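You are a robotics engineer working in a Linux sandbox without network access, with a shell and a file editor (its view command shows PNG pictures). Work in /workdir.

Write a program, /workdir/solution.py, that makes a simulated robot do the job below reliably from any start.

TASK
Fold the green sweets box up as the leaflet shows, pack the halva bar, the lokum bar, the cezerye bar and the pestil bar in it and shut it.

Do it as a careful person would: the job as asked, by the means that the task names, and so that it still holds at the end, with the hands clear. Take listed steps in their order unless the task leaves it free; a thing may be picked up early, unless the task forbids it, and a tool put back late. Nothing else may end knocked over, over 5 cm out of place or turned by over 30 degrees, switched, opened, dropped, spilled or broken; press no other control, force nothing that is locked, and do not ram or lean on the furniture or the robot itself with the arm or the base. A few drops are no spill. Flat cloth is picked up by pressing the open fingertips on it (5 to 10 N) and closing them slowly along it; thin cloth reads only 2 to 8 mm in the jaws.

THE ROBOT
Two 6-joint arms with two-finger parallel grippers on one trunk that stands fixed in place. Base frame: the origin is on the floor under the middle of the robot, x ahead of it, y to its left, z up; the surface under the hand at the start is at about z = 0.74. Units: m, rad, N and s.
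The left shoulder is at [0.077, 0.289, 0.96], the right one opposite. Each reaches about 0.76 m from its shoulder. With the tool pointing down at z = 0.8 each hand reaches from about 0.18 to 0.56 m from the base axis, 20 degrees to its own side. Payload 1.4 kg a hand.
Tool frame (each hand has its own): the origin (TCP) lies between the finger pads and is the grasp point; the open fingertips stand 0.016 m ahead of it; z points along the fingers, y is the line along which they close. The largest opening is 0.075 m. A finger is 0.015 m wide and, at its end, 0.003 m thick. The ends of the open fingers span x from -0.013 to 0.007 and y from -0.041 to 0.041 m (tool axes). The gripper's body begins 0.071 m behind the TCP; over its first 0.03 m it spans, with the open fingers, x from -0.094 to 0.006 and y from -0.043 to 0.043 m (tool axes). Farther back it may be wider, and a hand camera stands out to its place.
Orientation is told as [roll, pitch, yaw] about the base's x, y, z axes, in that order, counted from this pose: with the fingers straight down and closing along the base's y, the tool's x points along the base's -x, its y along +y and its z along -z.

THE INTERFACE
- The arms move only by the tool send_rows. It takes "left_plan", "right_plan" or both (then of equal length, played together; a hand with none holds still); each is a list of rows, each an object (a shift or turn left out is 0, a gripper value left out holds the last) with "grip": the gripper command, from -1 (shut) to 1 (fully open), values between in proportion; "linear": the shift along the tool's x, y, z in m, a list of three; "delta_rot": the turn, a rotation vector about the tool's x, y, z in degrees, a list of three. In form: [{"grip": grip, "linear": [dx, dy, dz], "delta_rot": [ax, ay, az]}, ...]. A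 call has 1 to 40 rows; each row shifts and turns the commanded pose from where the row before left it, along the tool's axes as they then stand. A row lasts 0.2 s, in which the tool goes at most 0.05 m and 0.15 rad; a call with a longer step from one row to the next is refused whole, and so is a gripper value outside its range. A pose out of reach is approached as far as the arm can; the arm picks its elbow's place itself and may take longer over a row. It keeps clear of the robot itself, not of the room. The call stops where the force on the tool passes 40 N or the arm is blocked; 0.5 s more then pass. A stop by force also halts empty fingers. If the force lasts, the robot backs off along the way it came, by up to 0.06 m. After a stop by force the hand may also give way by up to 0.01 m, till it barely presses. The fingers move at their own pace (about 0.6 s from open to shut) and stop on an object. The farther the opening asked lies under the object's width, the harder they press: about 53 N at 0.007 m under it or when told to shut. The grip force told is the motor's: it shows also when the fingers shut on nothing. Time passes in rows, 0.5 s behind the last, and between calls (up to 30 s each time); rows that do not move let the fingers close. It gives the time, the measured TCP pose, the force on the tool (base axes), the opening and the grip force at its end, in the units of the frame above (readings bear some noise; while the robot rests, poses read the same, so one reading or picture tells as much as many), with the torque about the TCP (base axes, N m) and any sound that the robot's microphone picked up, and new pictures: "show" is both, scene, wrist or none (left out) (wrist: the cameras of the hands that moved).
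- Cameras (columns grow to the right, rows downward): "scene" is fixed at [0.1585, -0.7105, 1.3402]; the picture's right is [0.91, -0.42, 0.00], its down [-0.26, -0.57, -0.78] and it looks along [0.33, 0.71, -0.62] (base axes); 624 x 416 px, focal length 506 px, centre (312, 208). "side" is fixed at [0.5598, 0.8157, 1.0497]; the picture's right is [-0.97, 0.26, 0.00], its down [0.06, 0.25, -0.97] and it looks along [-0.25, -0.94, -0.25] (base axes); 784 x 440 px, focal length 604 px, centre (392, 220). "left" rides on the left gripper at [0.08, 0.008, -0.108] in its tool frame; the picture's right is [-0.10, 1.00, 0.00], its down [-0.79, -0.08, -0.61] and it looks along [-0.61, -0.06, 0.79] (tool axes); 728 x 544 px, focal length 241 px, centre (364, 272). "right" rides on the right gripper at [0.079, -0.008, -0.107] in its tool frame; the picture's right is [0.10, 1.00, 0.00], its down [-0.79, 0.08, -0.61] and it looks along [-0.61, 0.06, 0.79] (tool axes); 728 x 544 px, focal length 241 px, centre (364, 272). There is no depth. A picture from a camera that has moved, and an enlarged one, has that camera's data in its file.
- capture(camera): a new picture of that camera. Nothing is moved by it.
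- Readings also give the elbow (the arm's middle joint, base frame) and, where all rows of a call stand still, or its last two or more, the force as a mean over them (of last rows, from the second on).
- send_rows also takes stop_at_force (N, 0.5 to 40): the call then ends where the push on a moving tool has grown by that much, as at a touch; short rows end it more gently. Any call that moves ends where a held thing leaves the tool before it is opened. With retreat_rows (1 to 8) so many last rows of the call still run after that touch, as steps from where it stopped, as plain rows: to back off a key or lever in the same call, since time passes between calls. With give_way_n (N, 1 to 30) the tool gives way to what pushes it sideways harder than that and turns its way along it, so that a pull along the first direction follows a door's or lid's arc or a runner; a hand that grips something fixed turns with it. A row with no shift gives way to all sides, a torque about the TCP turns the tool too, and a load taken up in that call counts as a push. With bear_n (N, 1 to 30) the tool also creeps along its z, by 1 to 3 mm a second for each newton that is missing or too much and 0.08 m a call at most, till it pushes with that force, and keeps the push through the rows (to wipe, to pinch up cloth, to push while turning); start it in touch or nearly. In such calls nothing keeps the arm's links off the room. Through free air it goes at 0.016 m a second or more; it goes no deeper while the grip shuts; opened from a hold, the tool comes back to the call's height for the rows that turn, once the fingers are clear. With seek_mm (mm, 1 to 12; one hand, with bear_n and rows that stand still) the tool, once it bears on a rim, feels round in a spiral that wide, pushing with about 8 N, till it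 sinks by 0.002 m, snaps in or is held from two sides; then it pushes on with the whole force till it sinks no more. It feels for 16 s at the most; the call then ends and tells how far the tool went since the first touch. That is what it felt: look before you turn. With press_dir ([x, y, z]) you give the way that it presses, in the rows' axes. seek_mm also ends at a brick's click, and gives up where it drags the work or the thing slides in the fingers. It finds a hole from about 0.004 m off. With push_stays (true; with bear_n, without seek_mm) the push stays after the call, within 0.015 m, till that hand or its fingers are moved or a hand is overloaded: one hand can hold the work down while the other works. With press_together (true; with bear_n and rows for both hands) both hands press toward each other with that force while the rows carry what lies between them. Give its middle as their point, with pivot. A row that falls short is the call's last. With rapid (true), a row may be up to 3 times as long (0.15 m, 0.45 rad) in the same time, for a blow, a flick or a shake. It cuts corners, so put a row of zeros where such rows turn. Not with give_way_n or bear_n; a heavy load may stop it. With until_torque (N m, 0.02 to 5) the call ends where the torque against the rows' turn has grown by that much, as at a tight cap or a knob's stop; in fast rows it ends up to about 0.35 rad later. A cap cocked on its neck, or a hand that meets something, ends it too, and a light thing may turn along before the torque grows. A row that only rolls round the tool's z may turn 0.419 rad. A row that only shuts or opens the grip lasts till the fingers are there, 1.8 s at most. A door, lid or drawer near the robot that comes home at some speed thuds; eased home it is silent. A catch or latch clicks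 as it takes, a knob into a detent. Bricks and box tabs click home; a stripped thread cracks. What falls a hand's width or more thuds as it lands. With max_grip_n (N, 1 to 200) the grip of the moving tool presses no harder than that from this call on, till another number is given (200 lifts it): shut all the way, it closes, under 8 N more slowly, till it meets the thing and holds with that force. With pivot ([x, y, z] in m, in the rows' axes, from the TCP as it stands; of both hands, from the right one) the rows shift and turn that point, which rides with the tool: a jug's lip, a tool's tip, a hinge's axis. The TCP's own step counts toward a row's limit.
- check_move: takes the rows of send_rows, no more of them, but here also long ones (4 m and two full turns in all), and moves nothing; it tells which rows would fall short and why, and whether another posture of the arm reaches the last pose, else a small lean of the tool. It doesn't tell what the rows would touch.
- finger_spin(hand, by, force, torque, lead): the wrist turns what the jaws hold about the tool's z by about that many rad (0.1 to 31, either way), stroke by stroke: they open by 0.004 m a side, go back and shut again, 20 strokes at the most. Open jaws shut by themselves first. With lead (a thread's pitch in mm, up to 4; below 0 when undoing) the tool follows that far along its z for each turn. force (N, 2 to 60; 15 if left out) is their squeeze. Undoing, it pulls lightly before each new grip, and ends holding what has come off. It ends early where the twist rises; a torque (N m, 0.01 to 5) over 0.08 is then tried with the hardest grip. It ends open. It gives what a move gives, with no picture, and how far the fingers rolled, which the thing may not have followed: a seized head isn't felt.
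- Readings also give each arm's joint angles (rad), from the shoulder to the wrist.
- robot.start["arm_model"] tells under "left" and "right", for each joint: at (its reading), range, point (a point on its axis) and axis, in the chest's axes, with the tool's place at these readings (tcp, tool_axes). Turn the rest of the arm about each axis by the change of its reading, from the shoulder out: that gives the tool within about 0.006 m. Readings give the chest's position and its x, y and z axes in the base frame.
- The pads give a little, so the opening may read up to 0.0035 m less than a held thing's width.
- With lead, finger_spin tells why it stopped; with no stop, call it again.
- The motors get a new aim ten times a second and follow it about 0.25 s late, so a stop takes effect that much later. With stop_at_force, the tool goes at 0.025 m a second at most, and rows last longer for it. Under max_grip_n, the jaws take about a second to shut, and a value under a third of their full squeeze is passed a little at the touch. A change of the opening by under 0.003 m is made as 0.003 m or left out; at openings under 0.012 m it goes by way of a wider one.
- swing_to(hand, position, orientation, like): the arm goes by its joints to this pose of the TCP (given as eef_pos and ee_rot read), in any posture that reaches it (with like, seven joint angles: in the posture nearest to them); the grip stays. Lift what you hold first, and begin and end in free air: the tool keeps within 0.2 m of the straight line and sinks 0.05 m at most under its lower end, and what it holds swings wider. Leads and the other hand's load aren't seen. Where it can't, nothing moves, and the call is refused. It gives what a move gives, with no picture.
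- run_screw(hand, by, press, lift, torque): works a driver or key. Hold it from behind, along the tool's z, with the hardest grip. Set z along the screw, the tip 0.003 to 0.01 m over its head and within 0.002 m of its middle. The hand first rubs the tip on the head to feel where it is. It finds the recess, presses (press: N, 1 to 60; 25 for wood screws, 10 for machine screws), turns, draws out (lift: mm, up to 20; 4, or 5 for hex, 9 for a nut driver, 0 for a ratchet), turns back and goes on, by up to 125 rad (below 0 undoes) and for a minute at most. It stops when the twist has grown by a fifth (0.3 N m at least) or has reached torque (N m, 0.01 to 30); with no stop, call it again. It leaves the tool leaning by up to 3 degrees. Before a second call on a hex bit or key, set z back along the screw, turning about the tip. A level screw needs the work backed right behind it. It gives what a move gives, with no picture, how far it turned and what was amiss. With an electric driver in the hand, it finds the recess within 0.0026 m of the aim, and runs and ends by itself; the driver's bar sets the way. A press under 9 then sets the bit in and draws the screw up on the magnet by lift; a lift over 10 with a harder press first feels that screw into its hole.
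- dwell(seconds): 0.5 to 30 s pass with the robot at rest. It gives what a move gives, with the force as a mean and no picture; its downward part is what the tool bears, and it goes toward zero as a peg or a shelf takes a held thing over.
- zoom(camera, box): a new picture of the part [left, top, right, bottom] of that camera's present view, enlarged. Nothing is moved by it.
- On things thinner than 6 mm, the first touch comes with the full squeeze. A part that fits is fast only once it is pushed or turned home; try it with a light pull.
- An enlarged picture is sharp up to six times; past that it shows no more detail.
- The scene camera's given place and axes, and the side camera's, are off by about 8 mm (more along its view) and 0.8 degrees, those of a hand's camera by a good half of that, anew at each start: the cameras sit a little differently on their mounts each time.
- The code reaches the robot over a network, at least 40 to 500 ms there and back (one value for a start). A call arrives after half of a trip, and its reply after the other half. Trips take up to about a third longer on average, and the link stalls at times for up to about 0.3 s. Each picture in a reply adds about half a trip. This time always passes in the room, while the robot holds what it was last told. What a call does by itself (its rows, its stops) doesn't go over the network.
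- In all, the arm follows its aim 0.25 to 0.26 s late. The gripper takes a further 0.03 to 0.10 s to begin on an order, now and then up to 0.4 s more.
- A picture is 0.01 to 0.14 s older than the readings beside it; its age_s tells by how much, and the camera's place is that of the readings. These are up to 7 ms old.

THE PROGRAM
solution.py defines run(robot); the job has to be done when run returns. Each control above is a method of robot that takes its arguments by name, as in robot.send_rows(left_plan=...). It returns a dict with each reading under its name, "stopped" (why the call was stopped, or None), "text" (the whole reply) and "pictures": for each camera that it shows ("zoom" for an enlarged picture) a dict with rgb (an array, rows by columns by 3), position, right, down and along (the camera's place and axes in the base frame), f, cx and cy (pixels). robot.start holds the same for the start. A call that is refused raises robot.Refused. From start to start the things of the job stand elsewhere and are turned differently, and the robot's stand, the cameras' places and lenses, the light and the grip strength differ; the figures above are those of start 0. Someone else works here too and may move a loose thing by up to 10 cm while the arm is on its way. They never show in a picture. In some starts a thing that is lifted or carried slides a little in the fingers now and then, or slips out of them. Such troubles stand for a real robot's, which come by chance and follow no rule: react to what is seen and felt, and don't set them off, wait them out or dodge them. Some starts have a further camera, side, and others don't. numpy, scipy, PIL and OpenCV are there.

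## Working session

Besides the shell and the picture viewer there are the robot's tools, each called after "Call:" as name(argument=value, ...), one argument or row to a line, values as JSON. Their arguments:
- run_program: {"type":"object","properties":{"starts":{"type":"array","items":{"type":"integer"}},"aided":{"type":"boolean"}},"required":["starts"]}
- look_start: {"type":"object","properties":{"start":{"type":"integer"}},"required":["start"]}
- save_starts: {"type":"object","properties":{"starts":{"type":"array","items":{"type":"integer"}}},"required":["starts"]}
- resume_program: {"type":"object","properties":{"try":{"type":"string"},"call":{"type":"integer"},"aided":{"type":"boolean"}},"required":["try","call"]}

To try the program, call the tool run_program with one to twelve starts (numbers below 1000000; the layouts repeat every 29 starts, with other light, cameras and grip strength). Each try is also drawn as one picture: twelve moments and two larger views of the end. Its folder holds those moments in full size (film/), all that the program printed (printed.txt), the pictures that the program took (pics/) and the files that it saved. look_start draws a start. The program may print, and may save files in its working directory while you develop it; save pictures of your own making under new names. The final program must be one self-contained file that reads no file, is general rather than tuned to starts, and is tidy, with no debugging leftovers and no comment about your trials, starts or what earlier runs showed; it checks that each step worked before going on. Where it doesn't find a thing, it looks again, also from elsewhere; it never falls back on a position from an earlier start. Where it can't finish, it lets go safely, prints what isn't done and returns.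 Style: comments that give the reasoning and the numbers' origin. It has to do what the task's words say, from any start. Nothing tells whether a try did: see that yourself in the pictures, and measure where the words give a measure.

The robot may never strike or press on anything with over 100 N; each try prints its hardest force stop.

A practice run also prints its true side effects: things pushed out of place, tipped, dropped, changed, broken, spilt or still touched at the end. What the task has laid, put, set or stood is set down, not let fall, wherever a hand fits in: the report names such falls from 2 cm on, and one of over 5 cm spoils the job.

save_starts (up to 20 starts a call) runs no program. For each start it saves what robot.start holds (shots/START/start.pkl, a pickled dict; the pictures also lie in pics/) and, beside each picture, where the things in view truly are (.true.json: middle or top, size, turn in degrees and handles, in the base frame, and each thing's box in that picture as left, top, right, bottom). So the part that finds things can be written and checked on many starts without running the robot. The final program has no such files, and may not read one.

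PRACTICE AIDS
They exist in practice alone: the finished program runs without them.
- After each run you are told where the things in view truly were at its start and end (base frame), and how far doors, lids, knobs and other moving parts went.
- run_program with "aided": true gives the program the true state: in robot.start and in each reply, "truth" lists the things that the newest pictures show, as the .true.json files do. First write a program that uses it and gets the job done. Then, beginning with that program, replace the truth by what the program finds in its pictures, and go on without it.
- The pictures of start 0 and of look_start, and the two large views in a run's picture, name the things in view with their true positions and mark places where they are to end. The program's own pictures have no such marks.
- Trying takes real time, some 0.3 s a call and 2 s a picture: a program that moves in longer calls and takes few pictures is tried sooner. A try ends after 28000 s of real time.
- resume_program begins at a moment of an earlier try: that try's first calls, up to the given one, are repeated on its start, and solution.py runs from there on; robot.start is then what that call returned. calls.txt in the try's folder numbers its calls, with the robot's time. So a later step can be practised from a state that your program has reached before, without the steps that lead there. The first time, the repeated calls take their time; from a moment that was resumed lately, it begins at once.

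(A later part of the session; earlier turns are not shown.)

```bash
cd /workdir; ls; ls dev; wc -l dev/*.py; cat dev/mk.sh; cat dev/base.py | head -80
```

```text
dev
geo.py
pics
runs
shots
solution.py
start0
base.py
cal20.pkl
core.py
dbg.py
e1.py
e10.py
e11.py
e2.py
e3.py
e4.py
e5.py
e6.py
e7.py
e8.py
e9.py
kin.py
mk.sh
model.py
mont.py
off.py
oldfit.py
outl.py
plan.py
rect.py
t1.py
t2.py
t3.py
t4.py
t5.py
t6.py
t7.py
t8.py
t9.py
x.py
   42 dev/base.py
  240 dev/core.py
   27 dev/dbg.py
   16 dev/e1.py
   30 dev/e10.py
   34 dev/e11.py
   12 dev/e2.py
   22 dev/e3.py
   22 dev/e4.py
   14 dev/e5.py
   18 dev/e6.py
   26 dev/e7.py
   38 dev/e8.py
   35 dev/e9.py
  111 dev/kin.py
  198 dev/model.py
   14 dev/mont.py
    6 dev/off.py
   52 dev/oldfit.py
   22 dev/outl.py
  126 dev/plan.py
   24 dev/rect.py
   14 dev/t1.py
   16 dev/t2.py
   12 dev/t3.py
   44 dev/t4.py
   11 dev/t5.py
   28 dev/t6.py
   20 dev/t7.py
   19 dev/t8.py
   24 dev/t9.py
   76 dev/x.py
 1393 total
#!/bin/bash
cd /workdir; cat dev/base.py dev/model.py dev/kin.py dev/core.py dev/plan.py dev/dbg.py dev/x.py "$@" > /workdir/solution.py
import numpy as np, cv2, time, pickle
from scipy.spatial.transform import Rotation as Rot
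R0=np.diag([-1.,1.,-1.])
def rot_of(rpy): return Rot.from_euler('xyz',rpy).as_matrix()@R0
def rpy_of(R): return Rot.from_matrix(R@R0).as_euler('xyz')
def rv(v): return Rot.from_rotvec(v).as_matrix()
def lg(R): return Rot.from_matrix(R).as_rotvec()
def Rz(d): return rv([0,0,np.radians(d)])
def Ry(d): return rv([0,np.radians(d),0])
def Rx(d): return rv([np.radians(d),0,0])
class Dev:
    def __init__(s,robot):
        s.r=robot; s.last=robot.start
        s.cmd={h:[np.array(s.last[h+'_eef_pos']),rot_of(s.last[h+'_ee_rot'])] for h in('left','right')}
        s.log=[]
    def pose(s,h): return np.array(s.last[h+'_eef_pos']),rot_of(s.last[h+'_ee_rot'])
    def rows(s,h,p,R=None,grip=None,step=0.04,turn=0.13,n=None):
        p0,Ra=s.cmd[h]; R=Ra if R is None else R; p=np.array(p,float)
        w=lg(Ra.T@R)
        n=n or max(1,int(np.ceil(max(np.linalg.norm(p-p0)/step,np.linalg.norm(w)/turn))))
        out=[]
        for i in range(n):
            Ri=Ra@rv(w*i/n)
            row={'linear':(Ri.T@(p-p0)/n).tolist(),'delta_rot':np.degrees(w/n).tolist()}
            if grip is not None: row['grip']=grip
            out.append(row)
        s.cmd[h]=[p,R]
        return out
    def go(s,h,p,R=None,grip=None,step=0.04,turn=0.13,n=None,**kw):
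        rows=s.rows(h,p,R,grip,step,turn,n)
        while rows:
            s.last=s.r.send_rows(**{h+'_plan':rows[:40]},**kw); rows=rows[40:]
        s.say(h); return s.last
    def say(s,h):
        p,R=s.pose(h); r=s.last
        print(h,'t',r['t'],'pos',p,'err',np.round((p-s.cmd[h][0])*1000,1),'rot err',np.round(np.degrees(lg(R@s.cmd[h][1].T)),1),'F',r[h+'_ft_force'],'w',r[h+'_grip_width'],'stop',r['stopped'])
    def zoom_at(s,cam,pic,P,half):
        d=np.array(P)-pic['position']; z=d@pic['along']
        u=pic['cx']+pic['f']*(d@pic['right'])/z; v=pic['cy']+pic['f']*(d@pic['down'])/z
        H,W=pic['rgb'].shape[:2]; hw=max(half*pic['f']/z,W/12); hh=hw*H/W
        u=np.clip(u,hw,W-hw); v=np.clip(v,hh,H-hh)
        return s.r.zoom(camera=cam,box=[int(u-hw),int(v-hh),int(u+hw),int(v+hh)])
```

```bash
cd /workdir; cat dev/model.py dev/kin.py
```

```text
# ---------------------------------------------------------------- the blank
CARD = 0.003
def _mirror(half):
    return half + [(-x, y) for x, y in reversed(half)]
def _panels():
    P = {}
    def add(name, parent, pivot, axis, outline):
        P[name] = dict(parent=parent, pivot=np.array([*pivot, 0.]) / 1000, axis=np.array([*axis, 0.]),
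                       outline=np.array(outline, float) / 1000)
    add('base', None, (0, 0), (1, 0), _mirror([(96.5, -66.6), (96.5, -63.1), (96.5, 63.1), (96.5, 66.6)]))
    add('front', 'base', (0, -66.6), (-1, 0), _mirror([(96.5, -66.6), (98, -73), (98, -111.5), (93.5, -111.5)]))
    add('top', 'front', (0, -111.5), (-1, 0), _mirror([(93.5, -111.5), (93.5, -118.3)]))
    add('inner', 'top', (0, -118.3), (-1, 0), _mirror([(93.5, -118.3), (90, -159.9), (70.7, -159.9), (68, -162.9), (38, -162.9), (35.2, -159.9)]))
    add('back', 'base', (0, 66.6), (1, 0), _mirror([(96.5, 66.6), (96.5, 111.5), (92.5, 111.5)]))
    add('lid', 'back', (0, 111.5), (1, 0), _mirror([(92.5, 111.5), (92.5, 118.4), (92.5, 227.4), (92.5, 234.5), (87.3, 234.5)]))
    add('flap', 'lid', (0, 234.5), (1, 0), _mirror([(87.3, 234.5), (75.5, 271)]))
    for tag, s in (('+', 1), ('-', -1)):
        def side(points):
            return [(s * x, y) for x, y in points]
        add('side' + tag, 'base', (s * 96.5, 0), (0, -s), side([(96.5, -63.1), (100.5, -63.1), (139.2, -63.1), (141.5, -63.1), (141.5, 63.1), (139.2, 63.1), (100.5, 63.1), (96.5, 63.1)]))
        add('fear' + tag, 'side' + tag, (0, -63.1), (-1, 0), side([(100.5, -63.1), (139.2, -63.1), (139.2, -100.8), (129.2, -120.6), (100.5, -120.6)]))
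        add('bear' + tag, 'side' + tag, (0, 63.1), (1, 0), side([(100.5, 63.1), (139.2, 63.1), (139.2, 95.3), (129.7, 114.6), (100.5, 114.6)]))
        add('wing' + tag, 'lid', (s * 91.8, 0), (0, -s), side([(92.5, 118.4), (99.5, 119.6), (106, 123.5), (114.7, 132.8), (121.6, 143), (129.1, 158), (129.1, 213), (92.5, 227.4)]))
    return P
PANELS = _panels()
NAMES = list(PANELS)
HINGES = NAMES[1:]
SLOTS = [np.array([(s * 35, -57.3), (s * 72, -57.3), (s * 72, -62.6), (s * 35, -62.6)]) / 1000 for s in (1, -1)]

def _edges(step=0.005):
    """Sample points on the outlines: panel, place, tangent, outward normal, cut (True) or crease."""
    rows = []
    rings = [(i, PANELS[n]['outline'], 1) for i, n in enumerate(NAMES)] + [(0, s, -1) for s in SLOTS]
    keys = [set() for _ in NAMES]
    for i, ring, _ in rings:
        for a, b in zip(ring, np.roll(ring, -1, 0)):
            keys[i].add(frozenset((tuple(a), tuple(b))))
    for i, ring, sense in rings:
        nxt = np.roll(ring, -1, 0)
        sense *= np.sign(np.sum(ring[:, 0] * nxt[:, 1] - ring[:, 1] * nxt[:, 0]))
        for a, b in zip(ring, nxt):
            length = np.linalg.norm(b - a)
            if length < 0.0055:
                continue
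            t = (b - a) / length
            other = [j for j in range(len(NAMES)) if j != i and frozenset((tuple(a), tuple(b))) in keys[j]]
            n = max(1, int(length / step))
            for u in (np.arange(n) + 0.5) / n:
                rows.append((i, *(a + u * (b - a)), *t, sense * t[1], -sense * t[0], other[0] if other else -1))
    rows = np.array(rows)
    z = np.zeros((len(rows), 1))
    return rows[:, 0].astype(int), np.c_[rows[:, 1:3], z], np.c_[rows[:, 3:5], z], np.c_[rows[:, 5:7], z], rows[:, 7].astype(int)
E_PANEL, E_POINT, E_TAN, E_OUT, E_OTHER = _edges()

def _label_map():
    lab = np.full((1000, 640), -1, np.int16)
    for i, n in enumerate(NAMES):
        cv2.fillPoly(lab, [np.round((PANELS[n]['outline'] + [0.16, 0.2]) * 2000 * 16).astype(np.int32)], i, shift=4)
    for s in SLOTS:
        cv2.fillPoly(lab, [np.round((s + [0.16, 0.2]) * 2000 * 16).astype(np.int32)], -1, shift=4)
    return lab
LABELS = _label_map()

def axis_turn(axis, angle):
    x, y, z = axis
    K = np.array([[0, -z, y], [z, 0, -x], [-y, x, 0]])
    return np.eye(3) + np.sin(angle) * K + (1 - np.cos(angle)) * K @ K

class Box:
    """Pose of the floor panel (its mid-plane) and the 14 crease angles in degrees."""
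    def __init__(self, pos, R, angles=None):
        self.pos, self.R = np.array(pos, float), np.array(R, float)
        self.ang = dict.fromkeys(HINGES, 0.0)
        self.ang.update(angles or {})
    def copy(self, **angles):
        return Box(self.pos, self.R, {**self.ang, **angles})
    def with_(self, angles):
        return Box(self.pos, self.R, {**self.ang, **angles})
    @property
    def yaw(self):
        return np.degrees(np.arctan2(self.R[1, 0], self.R[0, 0]))
    def frames(self):
        Rs, ts = [self.R], [self.pos]
        for n in HINGES:
            p = PANELS[n]
            j = NAMES.index(p['parent'])
            Q = axis_turn(p['axis'], np.radians(self.ang[n]))
            Rs.append(Rs[j] @ Q)
            ts.append(ts[j] + Rs[j] @ (p['pivot'] - Q @ p['pivot']))
        return np.array(Rs), np.array(ts)
    def at(self, x, y, z=0.0, panel='base'):
        """Base-frame place of a point given in mm in the flat blank's axes, riding on a panel."""
        Rs, ts = self.frames()
        i = NAMES.index(panel)
        return ts[i] + Rs[i] @ (np.array([x, y, z]) / 1000)
    def local(self, P):
        return (np.asarray(P) - self.pos) @ self.R * 1000

def first_hit(frames, eye, rays):
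    """For rays from eye: the parameter and the panel of the nearest hit (inf and -1 for none)."""
    best, who = np.full(len(rays), np.inf), np.full(len(rays), -1)
    for i, (R, t) in enumerate(zip(*frames)):
        o, d = (eye - t) @ R, rays @ R
        with np.errstate(divide='ignore', invalid='ignore'):
            s = np.nan_to_num(-o[2] / d[:, 2], nan=-1, posinf=-1, neginf=-1)
        ij = np.clip((o[:2] + s[:, None] * d[:, :2] + [0.16, 0.2]) * 2000 + 0.5, 0, [639, 999]).astype(int)
        hit = (LABELS[ij[:, 1], ij[:, 0]] == i) & (s > 0) & (s < best)
        best[hit], who[hit] = s[hit], i
    return best, who

class View:
    """A picture with its camera; R's columns are the camera's right, down and along."""
    def __init__(self, pic):
        self.rgb = np.asarray(pic['rgb'])
        self.pos = np.array(pic['position'], float)
        self.R = Rot.from_matrix(np.array([pic['right'], pic['down'], pic['along']], float).T).as_matrix()
        self.f, self.c = float(pic['f']), np.array([pic['cx'], pic['cy']], float) - 0.5
        self.size = np.array(self.rgb.shape[1::-1])
        self._feat = None
    def project(self, P):
        q = (np.asarray(P) - self.pos) @ self.R
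        return self.c + self.f * q[..., :2] / np.maximum(q[..., 2:], 1e-3), q[..., 2]
    def rays(self, uv):
        uv = np.asarray(uv, float)
        return np.concatenate([(uv - self.c) / self.f, np.ones(uv.shape[:-1] + (1,))], -1) @ self.R.T
    def on_plane(self, uv, z):
        d = self.rays(uv)
        return self.pos + d * ((z - self.pos[2]) / d[..., 2:])
    @property
    def feat(self):
        """Per pixel: greenness (card about 0.25, wood under -0.05, grey 0) and log brightness."""
        if self._feat is None:
            im = cv2.GaussianBlur(self.rgb.astype(np.float32), (0, 0), 0.7)
            r, g, b = im[..., 0], im[..., 1], im[..., 2]
            green = np.minimum(g - r, 2 * (g - b) + 0.15 * g) / (g + r + 12)
            self._feat = np.dstack([green, np.log(g + 6)])
        return self._feat
    def sample(self, uv):
        uv = uv.astype(np.float32)
        return cv2.remap(self.feat, uv[..., 0], uv[..., 1], cv2.INTER_LINEAR, borderMode=cv2.BORDER_REPLICATE)

def visible_edges(box, view):
    """Outline samples that the view can see, each on the card's face that looks at the camera."""
    Rs, ts = frames = box.frames()
    R, t = Rs[E_PANEL], ts[E_PANEL]
    mid = t + np.einsum('nij,nj->ni', R, E_POINT)
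    ray = mid - view.pos
    dist = np.linalg.norm(ray, axis=1)
    facing = -np.einsum('ni,ni->n', R[:, :, 2], ray) / dist
    flat = E_POINT + np.sign(facing)[:, None] * [0, 0, CARD / 2]
    P = t + np.einsum('nij,nj->ni', R, flat)
    uv, depth = view.project(P)
    tan = view.project(P + 0.001 * np.einsum('nij,nj->ni', R, E_TAN))[0] - uv
    out = view.project(P + 0.001 * np.einsum('nij,nj->ni', R, E_OUT))[0] - uv
    normal = np.c_[tan[:, 1], -tan[:, 0]] / (np.linalg.norm(tan, axis=1, keepdims=True) + 1e-9)
    normal *= np.sign(np.sum(normal * out, 1))[:, None]
    ok = (depth > 0.03) & (np.abs(facing) > 0.1) & np.all((uv > 3) & (uv < view.size - 4), 1)
    # A crease counts only where it is a silhouette: its two panels show opposite faces.
    Ro = Rs[E_OTHER]
    ok &= (E_OTHER < 0) | (np.sign(facing) != np.sign(-np.einsum('ni,ni->n', Ro[:, :, 2], ray)))
    inside = t + np.einsum('nij,nj->ni', R, flat - 0.0015 * E_OUT)
    s, who = first_hit(frames, view.pos, inside - view.pos)
    ok &= (s > 0.995) | (who == E_PANEL)
    px_per_m = view.f / np.maximum(depth, 0.03)
    behind = first_hit(frames, view.pos, view.rays(uv + normal * (0.0022 * px_per_m)[:, None]))[1]
    # Where the cut side of the card shows, it is a brown line even against green.
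    cut_shows = (E_OTHER < 0) * np.maximum(0, -np.einsum('nij,nj,ni->n', R, E_OUT, ray) / dist) * CARD * px_per_m
    k = np.flatnonzero(ok)
    return dict(k=k, flat=flat[k], uv=uv[k], normal=normal[k], scale=px_per_m[k], behind=behind[k], cut=cut_shows[k])

def find_edges(view, e, reach):
    """Along each sample's normal, the nearest clear end of the green face within reach (m)."""
    n = len(e['k'])
    if n == 0:
        return np.zeros(0), np.zeros(0)
    half = np.maximum(reach * e['scale'], 3.0)
    N = int(np.clip(half.max(), 6, 60))
    step = np.maximum(half / N, 0.5)
    s = np.arange(-N - 3, N + 4)[None] * step[:, None]
    uv = e['uv'][:, None] + s[..., None] * e['normal'][:, None]
    tan = np.c_[-e['normal'][:, 1], e['normal'][:, 0]][:, None] * np.maximum(1, 0.0007 * e['scale'])[:, None, None]
    F = (view.sample(uv) + view.sample(uv + tan) + view.sample(uv - tan)) / 3
    g, lum = F[..., 0], F[..., 1]
    inner, outer = (g[:, 1:-5] + g[:, :-6]) / 2, np.minimum(g[:, 5:-1], g[:, 6:])
    drop = (g[:, 1:-5] + g[:, 2:-4] - g[:, 4:-2] - g[:, 5:-1]) / 2
    shade = np.abs(lum[:, 1:-5] + lum[:, 2:-4] - lum[:, 4:-2] - lum[:, 5:-1]) / 2
    on_green = ((e['behind'] >= 0) & (e['cut'] < 1.0))[:, None]
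    score = np.where(on_green, np.maximum(drop, 0.4 * shade * (outer > 0.1)), drop) * (inner > 0.1)
    s = s[:, 3:-3]
    score *= (np.abs(s) <= half[:, None]) & np.all((uv > 0) & (uv < view.size - 1), 2)[:, 3:-3]
    peak = np.zeros_like(score, bool)
    peak[:, 1:-1] = (score[:, 1:-1] >= score[:, :-2]) & (score[:, 1:-1] > score[:, 2:]) & (score[:, 1:-1] > 0.04)
    j = np.clip(np.argmax(peak * np.minimum(score, 0.15) * (1.2 - np.abs(s) / half[:, None]), 1), 1, score.shape[1] - 2)
    i = np.arange(n)
    a, b, c = score[i, j - 1], score[i, j], score[i, j + 1]
    offset = s[i, j] + step * np.clip(0.5 * (a - c) / np.minimum(a - 2 * b + c, -1e-6), -0.5, 0.5)
    return offset, peak[i, j] * np.minimum(1, b / 0.12)

# ---------------------------------------------------------------- arm kinematics
JOINTS = [0, 1, 3, 4, 5, 6]
class Chain:
    """The six turning joints of one arm, from robot.start['arm_model']."""
    def __init__(self, start, hand):
        m = start['arm_model'][hand]
        chest = np.array(start['chest position'], float)
        self.q0 = np.array(m['at'])[JOINTS]
        self.lo, self.hi = np.array(m['range'])[JOINTS].T
        self.point = np.array(m['point'])[JOINTS] + chest
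        self.axis = np.array(m['axis'])[JOINTS]
        self.axis /= np.linalg.norm(self.axis, axis=1, keepdims=True)
        self.tcp = np.array(m['tcp']) + chest
        self.R = Rot.from_matrix(np.array(m['tool_axes']).T).as_matrix()
        # With all joints at zero the arm stands upright, which gives the link lengths.
        p, R, points, axes = self.links(np.zeros(6))
        wrist = np.array([points[5, 0], points[4, 1], points[4, 2]])
        self.side = np.sign(axes[0, 2])
        self.foot, self.shoulder, self.wrist = points[0], points[1], (wrist - p) @ R
        fore = points[3] - points[2]
        self.lengths = points[2, 2] - points[1, 2], np.hypot(fore[0], fore[2]), wrist[2] - points[3, 2]
        self.crook = np.arctan2(fore[0], fore[2])
    def links(self, q):
        R, t, points, axes = np.eye(3), np.zeros(3), [], []
        for p, a, d in zip(self.point, self.axis, q - self.q0):
            points.append(R @ p + t)
            axes.append(R @ a)
            Q = axis_turn(a, d)
            R, t = R @ Q, t + R @ (p - Q @ p)
        return R @ self.tcp + t, R @ self.R, np.array(points), np.array(axes)
    def fk(self, q):
        return self.links(q)[:2]
    def poses(self, qs):
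        R, t = np.tile(np.eye(3), (len(qs), 1, 1)), np.zeros((len(qs), 3))
        for p, a, d in zip(self.point, self.axis, (qs - self.q0).T):
            Q = rv(d[:, None] * a)
            R, t = R @ Q, t + (R @ (p - Q @ p)[..., None])[..., 0]
        return R @ self.tcp + t, R @ self.R
    def jac(self, q):
        p, R, points, axes = self.links(q)
        return p, R, np.r_[np.cross(axes, p - points).T, axes.T]
    def ik(self, p, R):
        """Joint angles for (arrays of) poses in closed form, the room to the nearest joint limit or
        to a stretched elbow (rad, below 0: out of reach), and elbow, wrist hinge and wrist."""
        upper, fore, hand = self.lengths
        wrist = p + R @ self.wrist
        d = wrist - self.foot
        yaw = np.arctan2(d[..., 1], d[..., 0])
        out = np.stack([np.cos(yaw), np.sin(yaw), 0 * yaw], -1)
        across, up = np.cross(UP, out), 0 * out + UP
        def dot(a, b):
            return np.sum(a * b, -1)
        def ray(angle):
            return np.sin(angle)[..., None] * out + np.cos(angle)[..., None] * up
        x, y, z = R[..., 0], R[..., 1], R[..., 2]
        pitch = np.arctan2(dot(z, out), z[..., 2]) % (2 * np.pi)
        q5 = np.arccos(np.clip(self.side * dot(z, across), -1, 1))
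        q6 = np.arctan2(-self.side * dot(y, ray(pitch + np.pi / 2)), dot(x, ray(pitch + np.pi / 2)))
        hinge = wrist - hand * ray(pitch)
        shoulder = self.foot * [1, 1, 0] + (self.shoulder[0] - self.foot[0]) * out + self.shoulder[2] * up
        a, b = dot(hinge - shoulder, out), (hinge - shoulder)[..., 2]
        cos = (a * a + b * b - upper ** 2 - fore ** 2) / (2 * upper * fore)
        bend = np.arccos(np.clip(cos, -1, 1))
        q2 = np.arctan2(a, b) - np.arctan2(fore * np.sin(bend), upper + fore * np.cos(bend))
        q3 = bend - self.crook
        q = np.stack([self.side * yaw, q2, q3, pitch - q2 - q3, q5, q6], -1)
        room = np.minimum(np.minimum(q - self.lo, self.hi - q).min(-1), np.minimum(bend - 0.35, 4 * (0.94 - cos) + 0.1))
        room = np.minimum(room, np.sin(q5) - 0.35)
        return q, room, np.stack([shoulder + upper * ray(q2), hinge, wrist, wrist - 0.07 * ray(pitch + np.pi / 2)], -2)
UP = np.array([0.0, 0.0, 1.0])

# ---------------------------------------------------------------- shapes for keeping clear
def _finger_balls():
    """Balls (x, y from the pad, z, radius; mm) that fill one finger, a triangular plate."""
    balls = []
    for z, x0, x1, r in ((14.6, -4, 4.8, 1.4), (11, -7.5, 4.8, 1.7), (6, -11.5, 4.8, 2.2), (0, -16, 4.5, 2.8), (-8, -22, 4.5, 3.6),
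                         (-17, -29, 4.5, 4.5), (-28, -38, 4, 6), (-41, -50, 2, 9), (-58, -80, -1, 14)):
        for x in np.linspace(x0, x1, int((x1 - x0) / (1.6 * r + 4)) + 2):
            balls.append((x, r + 0.05 * (16 - z), z, r))
    return balls + [(x, 26, -66, 10) for x in (-84, -60, -36, -14, 2)]
FINGER = np.array(_finger_balls()) / 1000
PALM = np.array([(x, y, -86, 16) for x in (-80, -56, -32, -8) for y in (-30, 0, 30)]
                + [(-44, 0, z, 32) for z in (-110, -135, -160, -185)] + [(-82, 0, -112, 20)]
                + [(x, 0, -126, 8) for x in (0, 20, 40, 60)] + [(90, 0, -120, 26)]) / 1000

def hand_balls(opening):
    f = FINGER + [0, opening / 2, 0, 0]
    return np.r_[f, f * [1, -1, 1, 1], PALM]

def arm_balls(p, R, joints, opening):
    """Centres (poses x balls x 3) and radii of the hand, the wrist and the forearm."""
    b = hand_balls(opening)
    elbow, hinge, wrist, motor = joints.transpose(1, 0, 2)
    arm = np.stack([wrist, (wrist + motor) / 2, motor, (motor + hinge) / 2] + [hinge + u * (elbow - hinge) for u in (0, 0.2, 0.4, 0.6, 0.8, 1)], 1)
    return np.concatenate([p[:, None] + b[:, :3] @ R.transpose(0, 2, 1), arm], 1), np.r_[b[:, 3], [0.04] * 10]

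def block_gap(centres, radii, block):
    """Distance of each ball from a block given by its middle, axes and half sizes."""
    middle, R, half = block
    d = np.abs((centres - middle) @ R) - half
    return np.linalg.norm(np.maximum(d, 0), axis=-1) + np.minimum(d.max(-1), 0) - radii

def ball_gap(a, ra, b, rb):
    """Least distance between two sets of balls, for each pose."""
    d2 = np.sum(a * a, -1)[:, :, None] + np.sum(b * b, -1)[:, None] - 2 * a @ b.transpose(0, 2, 1)
    return (np.sqrt(np.maximum(d2, 0)) - ra[:, None] - rb).min((1, 2))
def block(middle, half, R=np.eye(3)):
    return np.array(middle, float), R, np.array(half, float)
TRUNK = [block((0, 0, 0.865), (0.155, 0.45, 0.025)), block((0, 0, 1.2), (0.04, 0.04, 0.35))]
MOUNTS = [block((0.07, y, 0.94), (0.06, 0.06, 0.07)) for y in (-0.3, 0.3)]
ARM_BALLS = 10
```

```bash
cd /workdir; cat dev/core.py
```

```text
# ---------------------------------------------------------------- hands
HANDS = ('left', 'right')
TABLE = 0.74
TIP = np.array([0.0, 0.0, 0.016])
PEAK = np.array([0.006, 0.0, 0.0155])
OPEN = 0.075
STIFF = np.array([80., 80., 80., 10., 10., 10.])

class Hand:
    def __init__(self, start, name):
        self.name, self.chain = name, Chain(start, name)
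        self.q = self.chain.q0.copy()
        self.slack = np.zeros(6)      # side of the gear play that each joint rests on, -1 to 1
        self.read(start)
        self.cmd = self.q.copy()      # joint angles of the commanded pose
        self.sense = np.zeros(6)      # side of the friction band that the command is on
        self.band = np.array([[-6, -25, -26, -14, -10, -11], [6, 25, 10, 17, 10, 11]]) / 1000
        self.aim = self.q.copy()      # joint angles wanted at the end of the last move
        self.push = np.zeros(3)
        self.opening = OPEN
        self.err = np.zeros(24)
    def read(self, r):
        self.p_read, self.R_read = np.array(r[self.name + '_eef_pos'], float), rot_of(r[self.name + '_ee_rot'])
        q = np.array(r[self.name + '_joint angles'], float)[JOINTS]
        p, R, J = self.chain.jac(q)
        q += np.linalg.solve(J.T @ J + 1e-5 * np.eye(6), J.T @ np.r_[self.p_read - p, lg(self.R_read @ R.T)])
        self.travel = np.abs(q - self.q)
        self.slack = np.clip(self.slack + (q - self.q) / 0.012, -1, 1)
        self.q = q
        self.force = np.array(r[self.name + '_ft_force'], float)
        self.torque = np.array(r[self.name + '_ft_torque'], float)
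        self.width = float(r[self.name + '_grip_width'])
    def true(self, q=None, err=None, slack=None):
        q = self.q if q is None else q
        e = self.err if err is None else err
        slack = self.slack if slack is None else slack
        p, R = self.chain.fk(q + e[:6] + e[6:12] * slack)
        return p + e[12:15] + R @ e[18:21], rv(e[15:18]) @ R
    def camera(self, err=None):
        e = self.err if err is None else err
        p, R = self.true(err=e)
        Q = rv(e[21:24])
        return p + R @ (PEAK + Q @ (self.eye[0] - PEAK)), R @ Q @ self.eye[1]
    def tip(self, point=TIP):
        p, R = self.true()
        return p + R @ point
    def solve(self, p, R, slack):
        """Joint readings at which the hand truly has this pose."""
        e = self.err
        shift = e[:6] + e[6:12] * slack
        q, room, _ = self.chain.ik(p - e[12:15] - R @ e[18:21], rv(-e[15:18]) @ R)
        return q - shift, room
    def command(self, q, sense, push):
        lo, hi = self.band
        J = self.chain.jac(q)[2][:3]
        return np.clip(q + (lo + hi) / 2 + sense * (hi - lo) / 2 + J.T @ push / STIFF, self.chain.lo + 0.01, self.chain.hi - 0.01)
    def follow(self, poses, pushes=None):
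        """Commands that lead the hand through true poses, each a friction band ahead of the joints."""
        out, slack = [], self.slack.copy()
        for i, (p, R) in enumerate(poses):
            q, room = self.solve(p, R, slack)
            if room < 0:
                note('out of reach', self.name, np.round(p, 3), round(room, 3))
            slack = np.clip(slack + (q - self.aim) / 0.012, -1, 1)
            self.sense = np.clip(self.sense + (q - self.aim) / 0.002, -1, 1)
            self.aim = q
            if pushes is not None:
                self.push = np.array(pushes[i], float)
            out.append(self.command(q, self.sense, self.push))
        return out
    def rows(self, commands):
        out = []
        for q in commands:
            (p0, Ra), (p1, Rb) = self.chain.fk(self.cmd), self.chain.fk(q)
            w = lg(Ra.T @ Rb)
            n = int(max(np.linalg.norm(p1 - p0) / 0.049, np.linalg.norm(w) / 0.148)) + 1
            for i in range(n):
                out.append({'linear': ((Ra @ rv(w * i / n)).T @ (p1 - p0) / n).tolist(), 'delta_rot': np.degrees(w / n).tolist()})
            self.cmd = q
        return out

def between(a, b, point=TIP, step=0.02, turn=6.0, n=None):
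    """Poses from a (left out) to b that move the given tool point along a straight line."""
    (pa, Ra), (pb, Rb) = a, b
    ta, tb, w = pa + Ra @ point, pb + Rb @ point, lg(Rb @ Ra.T)
    n = n or int(max(np.linalg.norm(tb - ta) / step, np.degrees(np.linalg.norm(w)) / turn)) + 1
    out = []
    for u in np.arange(1, n + 1) / n:
        R = rv(u * w) @ Ra
        out.append((ta + u * (tb - ta) - R @ point, R))
    return out

def pose_at(P, R, point=TIP):
    return np.asarray(P, float) - R @ point, R

class World:
    """The robot and one Kalman filter over the box, both arms' errors and the fixed cameras' errors."""
    NB = 4 + len(HINGES)
    def __init__(self, robot):
        self.robot, self.last = robot, robot.start
        self.hands = {h: Hand(robot.start, h) for h in HANDS}
        self.fixed = {c: View(p) for c, p in robot.start['pictures'].items() if c not in HANDS}
        self.cam_err = {c: np.zeros(6) for c in self.fixed}
        sd = [0.05, 0.05, 0.002, 0.3] + [0.002] * len(HINGES)
        self.slot = {}
        for h, hand in self.hands.items():
            v = View(robot.start['pictures'][h])
            hand.eye = (v.pos - hand.p_read) @ hand.R_read, hand.R_read.T @ v.R
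            self.slot[h] = slice(len(sd), len(sd) + 24)
            sd += [0.015, 0.015, 0.02, 0.035, 0.035, 0.035] + [0.004, 0.003, 0.003, 0.008, 0.008, 0.012] + LOCAL_SD + [0.004] * 3 + [0.007] * 3
        for c in self.fixed:
            self.slot[c] = slice(len(sd), len(sd) + 6)
            sd += [0.01] * 3 + [0.012] * 3
        self.P = np.diag(np.square(sd))
        self.box, self.things = None, {}
    def took(self, r):
        self.last = r
        for h, hand in self.hands.items():
            hand.read(r)
            keep = np.exp(-np.linalg.norm(hand.travel) / 0.6)
            k = np.arange(12, 18) + self.slot[h].start
            hand.err[12:18] *= keep
            self.P[k] *= keep
            self.P[:, k] *= keep
            self.P[k, k] += (1 - keep ** 2) * np.square(LOCAL_SD)
        return r
    def play(self, commands, opening=None, rest=2, **options):
        plans = {h: self.hands[h].rows(c) for h, c in commands.items()}
        for h, w in (opening or {}).items():
            w = np.atleast_1d(w)
            self.hands[h].opening = w[-1]
            plans[h] = plans.get(h) or [{} for _ in w]
            for i, width in enumerate(w):
                plans[h][i * len(plans[h]) // len(w)]['grip'] = float(np.clip(2 * width / OPEN - 1, -1, 1))
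        n = max(map(len, plans.values())) + rest
        for i in range(0, n, 40):
            part = {h + '_plan': [dict(row) for row in (p + [{'linear': [0, 0, 0]}] * n)[i:min(n, i + 40)]] for h, p in plans.items()}
            r = self.took(self.robot.send_rows(**part, **options))
            if r['stopped'] or 'out of reach' in r['text']:
                note('STOP', r['stopped'], [l for l in r['text'].split('\n') if 'reach' in l])
                for h in plans:
                    hand = self.hands[h]
                    hand.cmd, hand.aim, hand.push = hand.q.copy(), hand.q.copy(), np.zeros(3)
                break
        return r
    def shift_state(self, dx):
        b = self.box
        self.box = Box(b.pos + dx[:3], axis_turn((0, 0, 1), dx[3]) @ b.R, {n: b.ang[n] + np.degrees(d) for n, d in zip(HINGES, dx[4:])})
        for h, hand in self.hands.items():
            hand.err += dx[self.slot[h]]
        for c in self.fixed:
            self.cam_err[c] += dx[self.slot[c]]
    def loosen(self, shift=0.0, turn=0.0, **angles):
        for k, s in ((0, shift), (1, shift), (3, np.radians(turn))):
            self.P[k, k] += s * s
    def unsure(self, name, angle, sd):
        k = 4 + HINGES.index(name)
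        self.P[k], self.P[:, k] = 0, 0
        self.P[k, k] = np.radians(sd) ** 2
        self.box.ang[name] = angle
    def place_view(self, camera, pic):
        """The view at its corrected place, and how that place depends on the filter's state."""
        v = View(pic)
        H = np.zeros((6, len(self.P)))
        if camera in self.hands:
            hand = self.hands[camera]
            v.pos, v.R = hand.camera()
            for j in range(24):
                p, R = hand.camera(hand.err + 1e-5 * np.eye(24)[j])
                H[:, self.slot[camera].start + j] = np.r_[p - v.pos, lg(R @ v.R.T)] / 1e-5
            v.noise = [0.0003] * 3 + [0.002] * 3
        else:
            e = self.cam_err[camera]
            v.pos, v.R = self.fixed[camera].pos + e[:3], rv(e[3:]) @ self.fixed[camera].R
            H[:, self.slot[camera]] = np.eye(6)
            v.noise = [0.0003] * 3 + [0.0002] * 3
        v.H, v.camera = H, camera
        return v
    def update(self, views, reaches=(0.012, 0.006, 0.003, 0.002, 0.0015)):
        H = np.vstack([np.eye(self.NB, len(self.P))] + [v.H for v in views])
        S = H @ self.P @ H.T + np.diag(np.square([1e-5] * self.NB + sum((v.noise for v in views), [])))
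        z, S_after, info = fit(self.box, views, S, reaches)
        K = self.P @ H.T @ np.linalg.inv(S)
        self.shift_state(K @ z)
        self.P -= K @ (S - S_after) @ K.T
        self.P = (self.P + self.P.T) / 2
        return info
LOCAL_SD = [0.0015] * 3 + [0.006] * 3

def fit(box, views, prior, reaches):
    """The step of the box's pose, its creases and each camera's pose that makes the outlines match."""
    nb = World.NB
    x = np.zeros(len(prior))
    stiffness = np.linalg.inv(prior)
    first = [(v.pos.copy(), v.R.copy()) for v in views]
    def place(x):
        for i, (v, (p, R)) in enumerate(zip(views, first)):
            d = x[nb + 6 * i:nb + 6 * i + 6]
            v.pos, v.R = p + d[:3], rv(d[3:]) @ R
        return Box(box.pos + x[:3], axis_turn((0, 0, 1), x[3]) @ box.R, {n: box.ang[n] + np.degrees(d) for n, d in zip(HINGES, x[4:])})
    for reach in reaches:
        b = place(x)
        Rs, ts = b.frames()
        rs, Js, ws, noises, panels, seen = [], [], [], [], [], []
        for i, v in enumerate(views):
            e = visible_edges(b, v)
            off, w = find_edges(v, e, reach)
            m = w > 0
            k, scale = E_PANEL[e['k'][m]], e['scale'][m]
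            P = ts[k] + np.einsum('nij,nj->ni', Rs[k], e['flat'][m])
            q, n = (P - v.pos) @ v.R, e['normal'][m]
            g = np.c_[n, -np.sum(n * q[:, :2], 1) / q[:, 2]] @ v.R.T    # metres across the edge per metre of the point
            J = np.zeros((len(P), len(x)))
            J[:, :3], J[:, 3] = g, np.cross(P - b.pos, g)[:, 2]
            for j, name in enumerate(HINGES):
                R, t = Rs[j + 1], ts[j + 1]
                J[:, 4 + j] = RIDES[j + 1, k] * (np.cross(P - t - R @ PANELS[name]['pivot'], g) @ (R @ PANELS[name]['axis']))
            J[:, nb + 6 * i:nb + 6 * i + 6] = -np.c_[g, np.cross(P - v.pos, g)]
            rs.append(-off[m] / scale), Js.append(J), ws.append(w[m]), noises.append(np.hypot(0.0005, 0.7 / scale))
            panels.append(k), seen.append(E_PANEL[e['k']])
        r, J, weight, noise, panel, seen = map(np.concatenate, (rs, Js, ws, noises, panels, seen))
        dx = np.zeros(len(x))
        for width in (reach, reach / 2, reach / 4, reach / 4):
            c = np.maximum(width, noise)
            w = 0.5 * weight / (1 + ((r + J @ dx) / c) ** 2) ** 2 / c ** 2
            A = J.T @ (J * w[:, None]) + stiffness
            dx = -np.linalg.solve(A, J.T @ (w * r) + stiffness @ x)
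        x += dx
    place(x)
    good = np.abs(r + J @ dx) < 1.5 * noise
    info = {n: (int(np.sum(good & (panel == i))), int(np.sum(seen == i))) for i, n in enumerate(NAMES)}
    info['all'] = int(good.sum()), len(seen)
    return x, np.linalg.inv(A), info

def _rides():
    M = np.eye(len(NAMES))
    for i, n in enumerate(NAMES[1:], 1):
        M[:, i] += M[:, NAMES.index(PANELS[n]['parent'])]
    return M
RIDES = _rides()   # RIDES[a, b] is 1 where panel b moves with crease a
```

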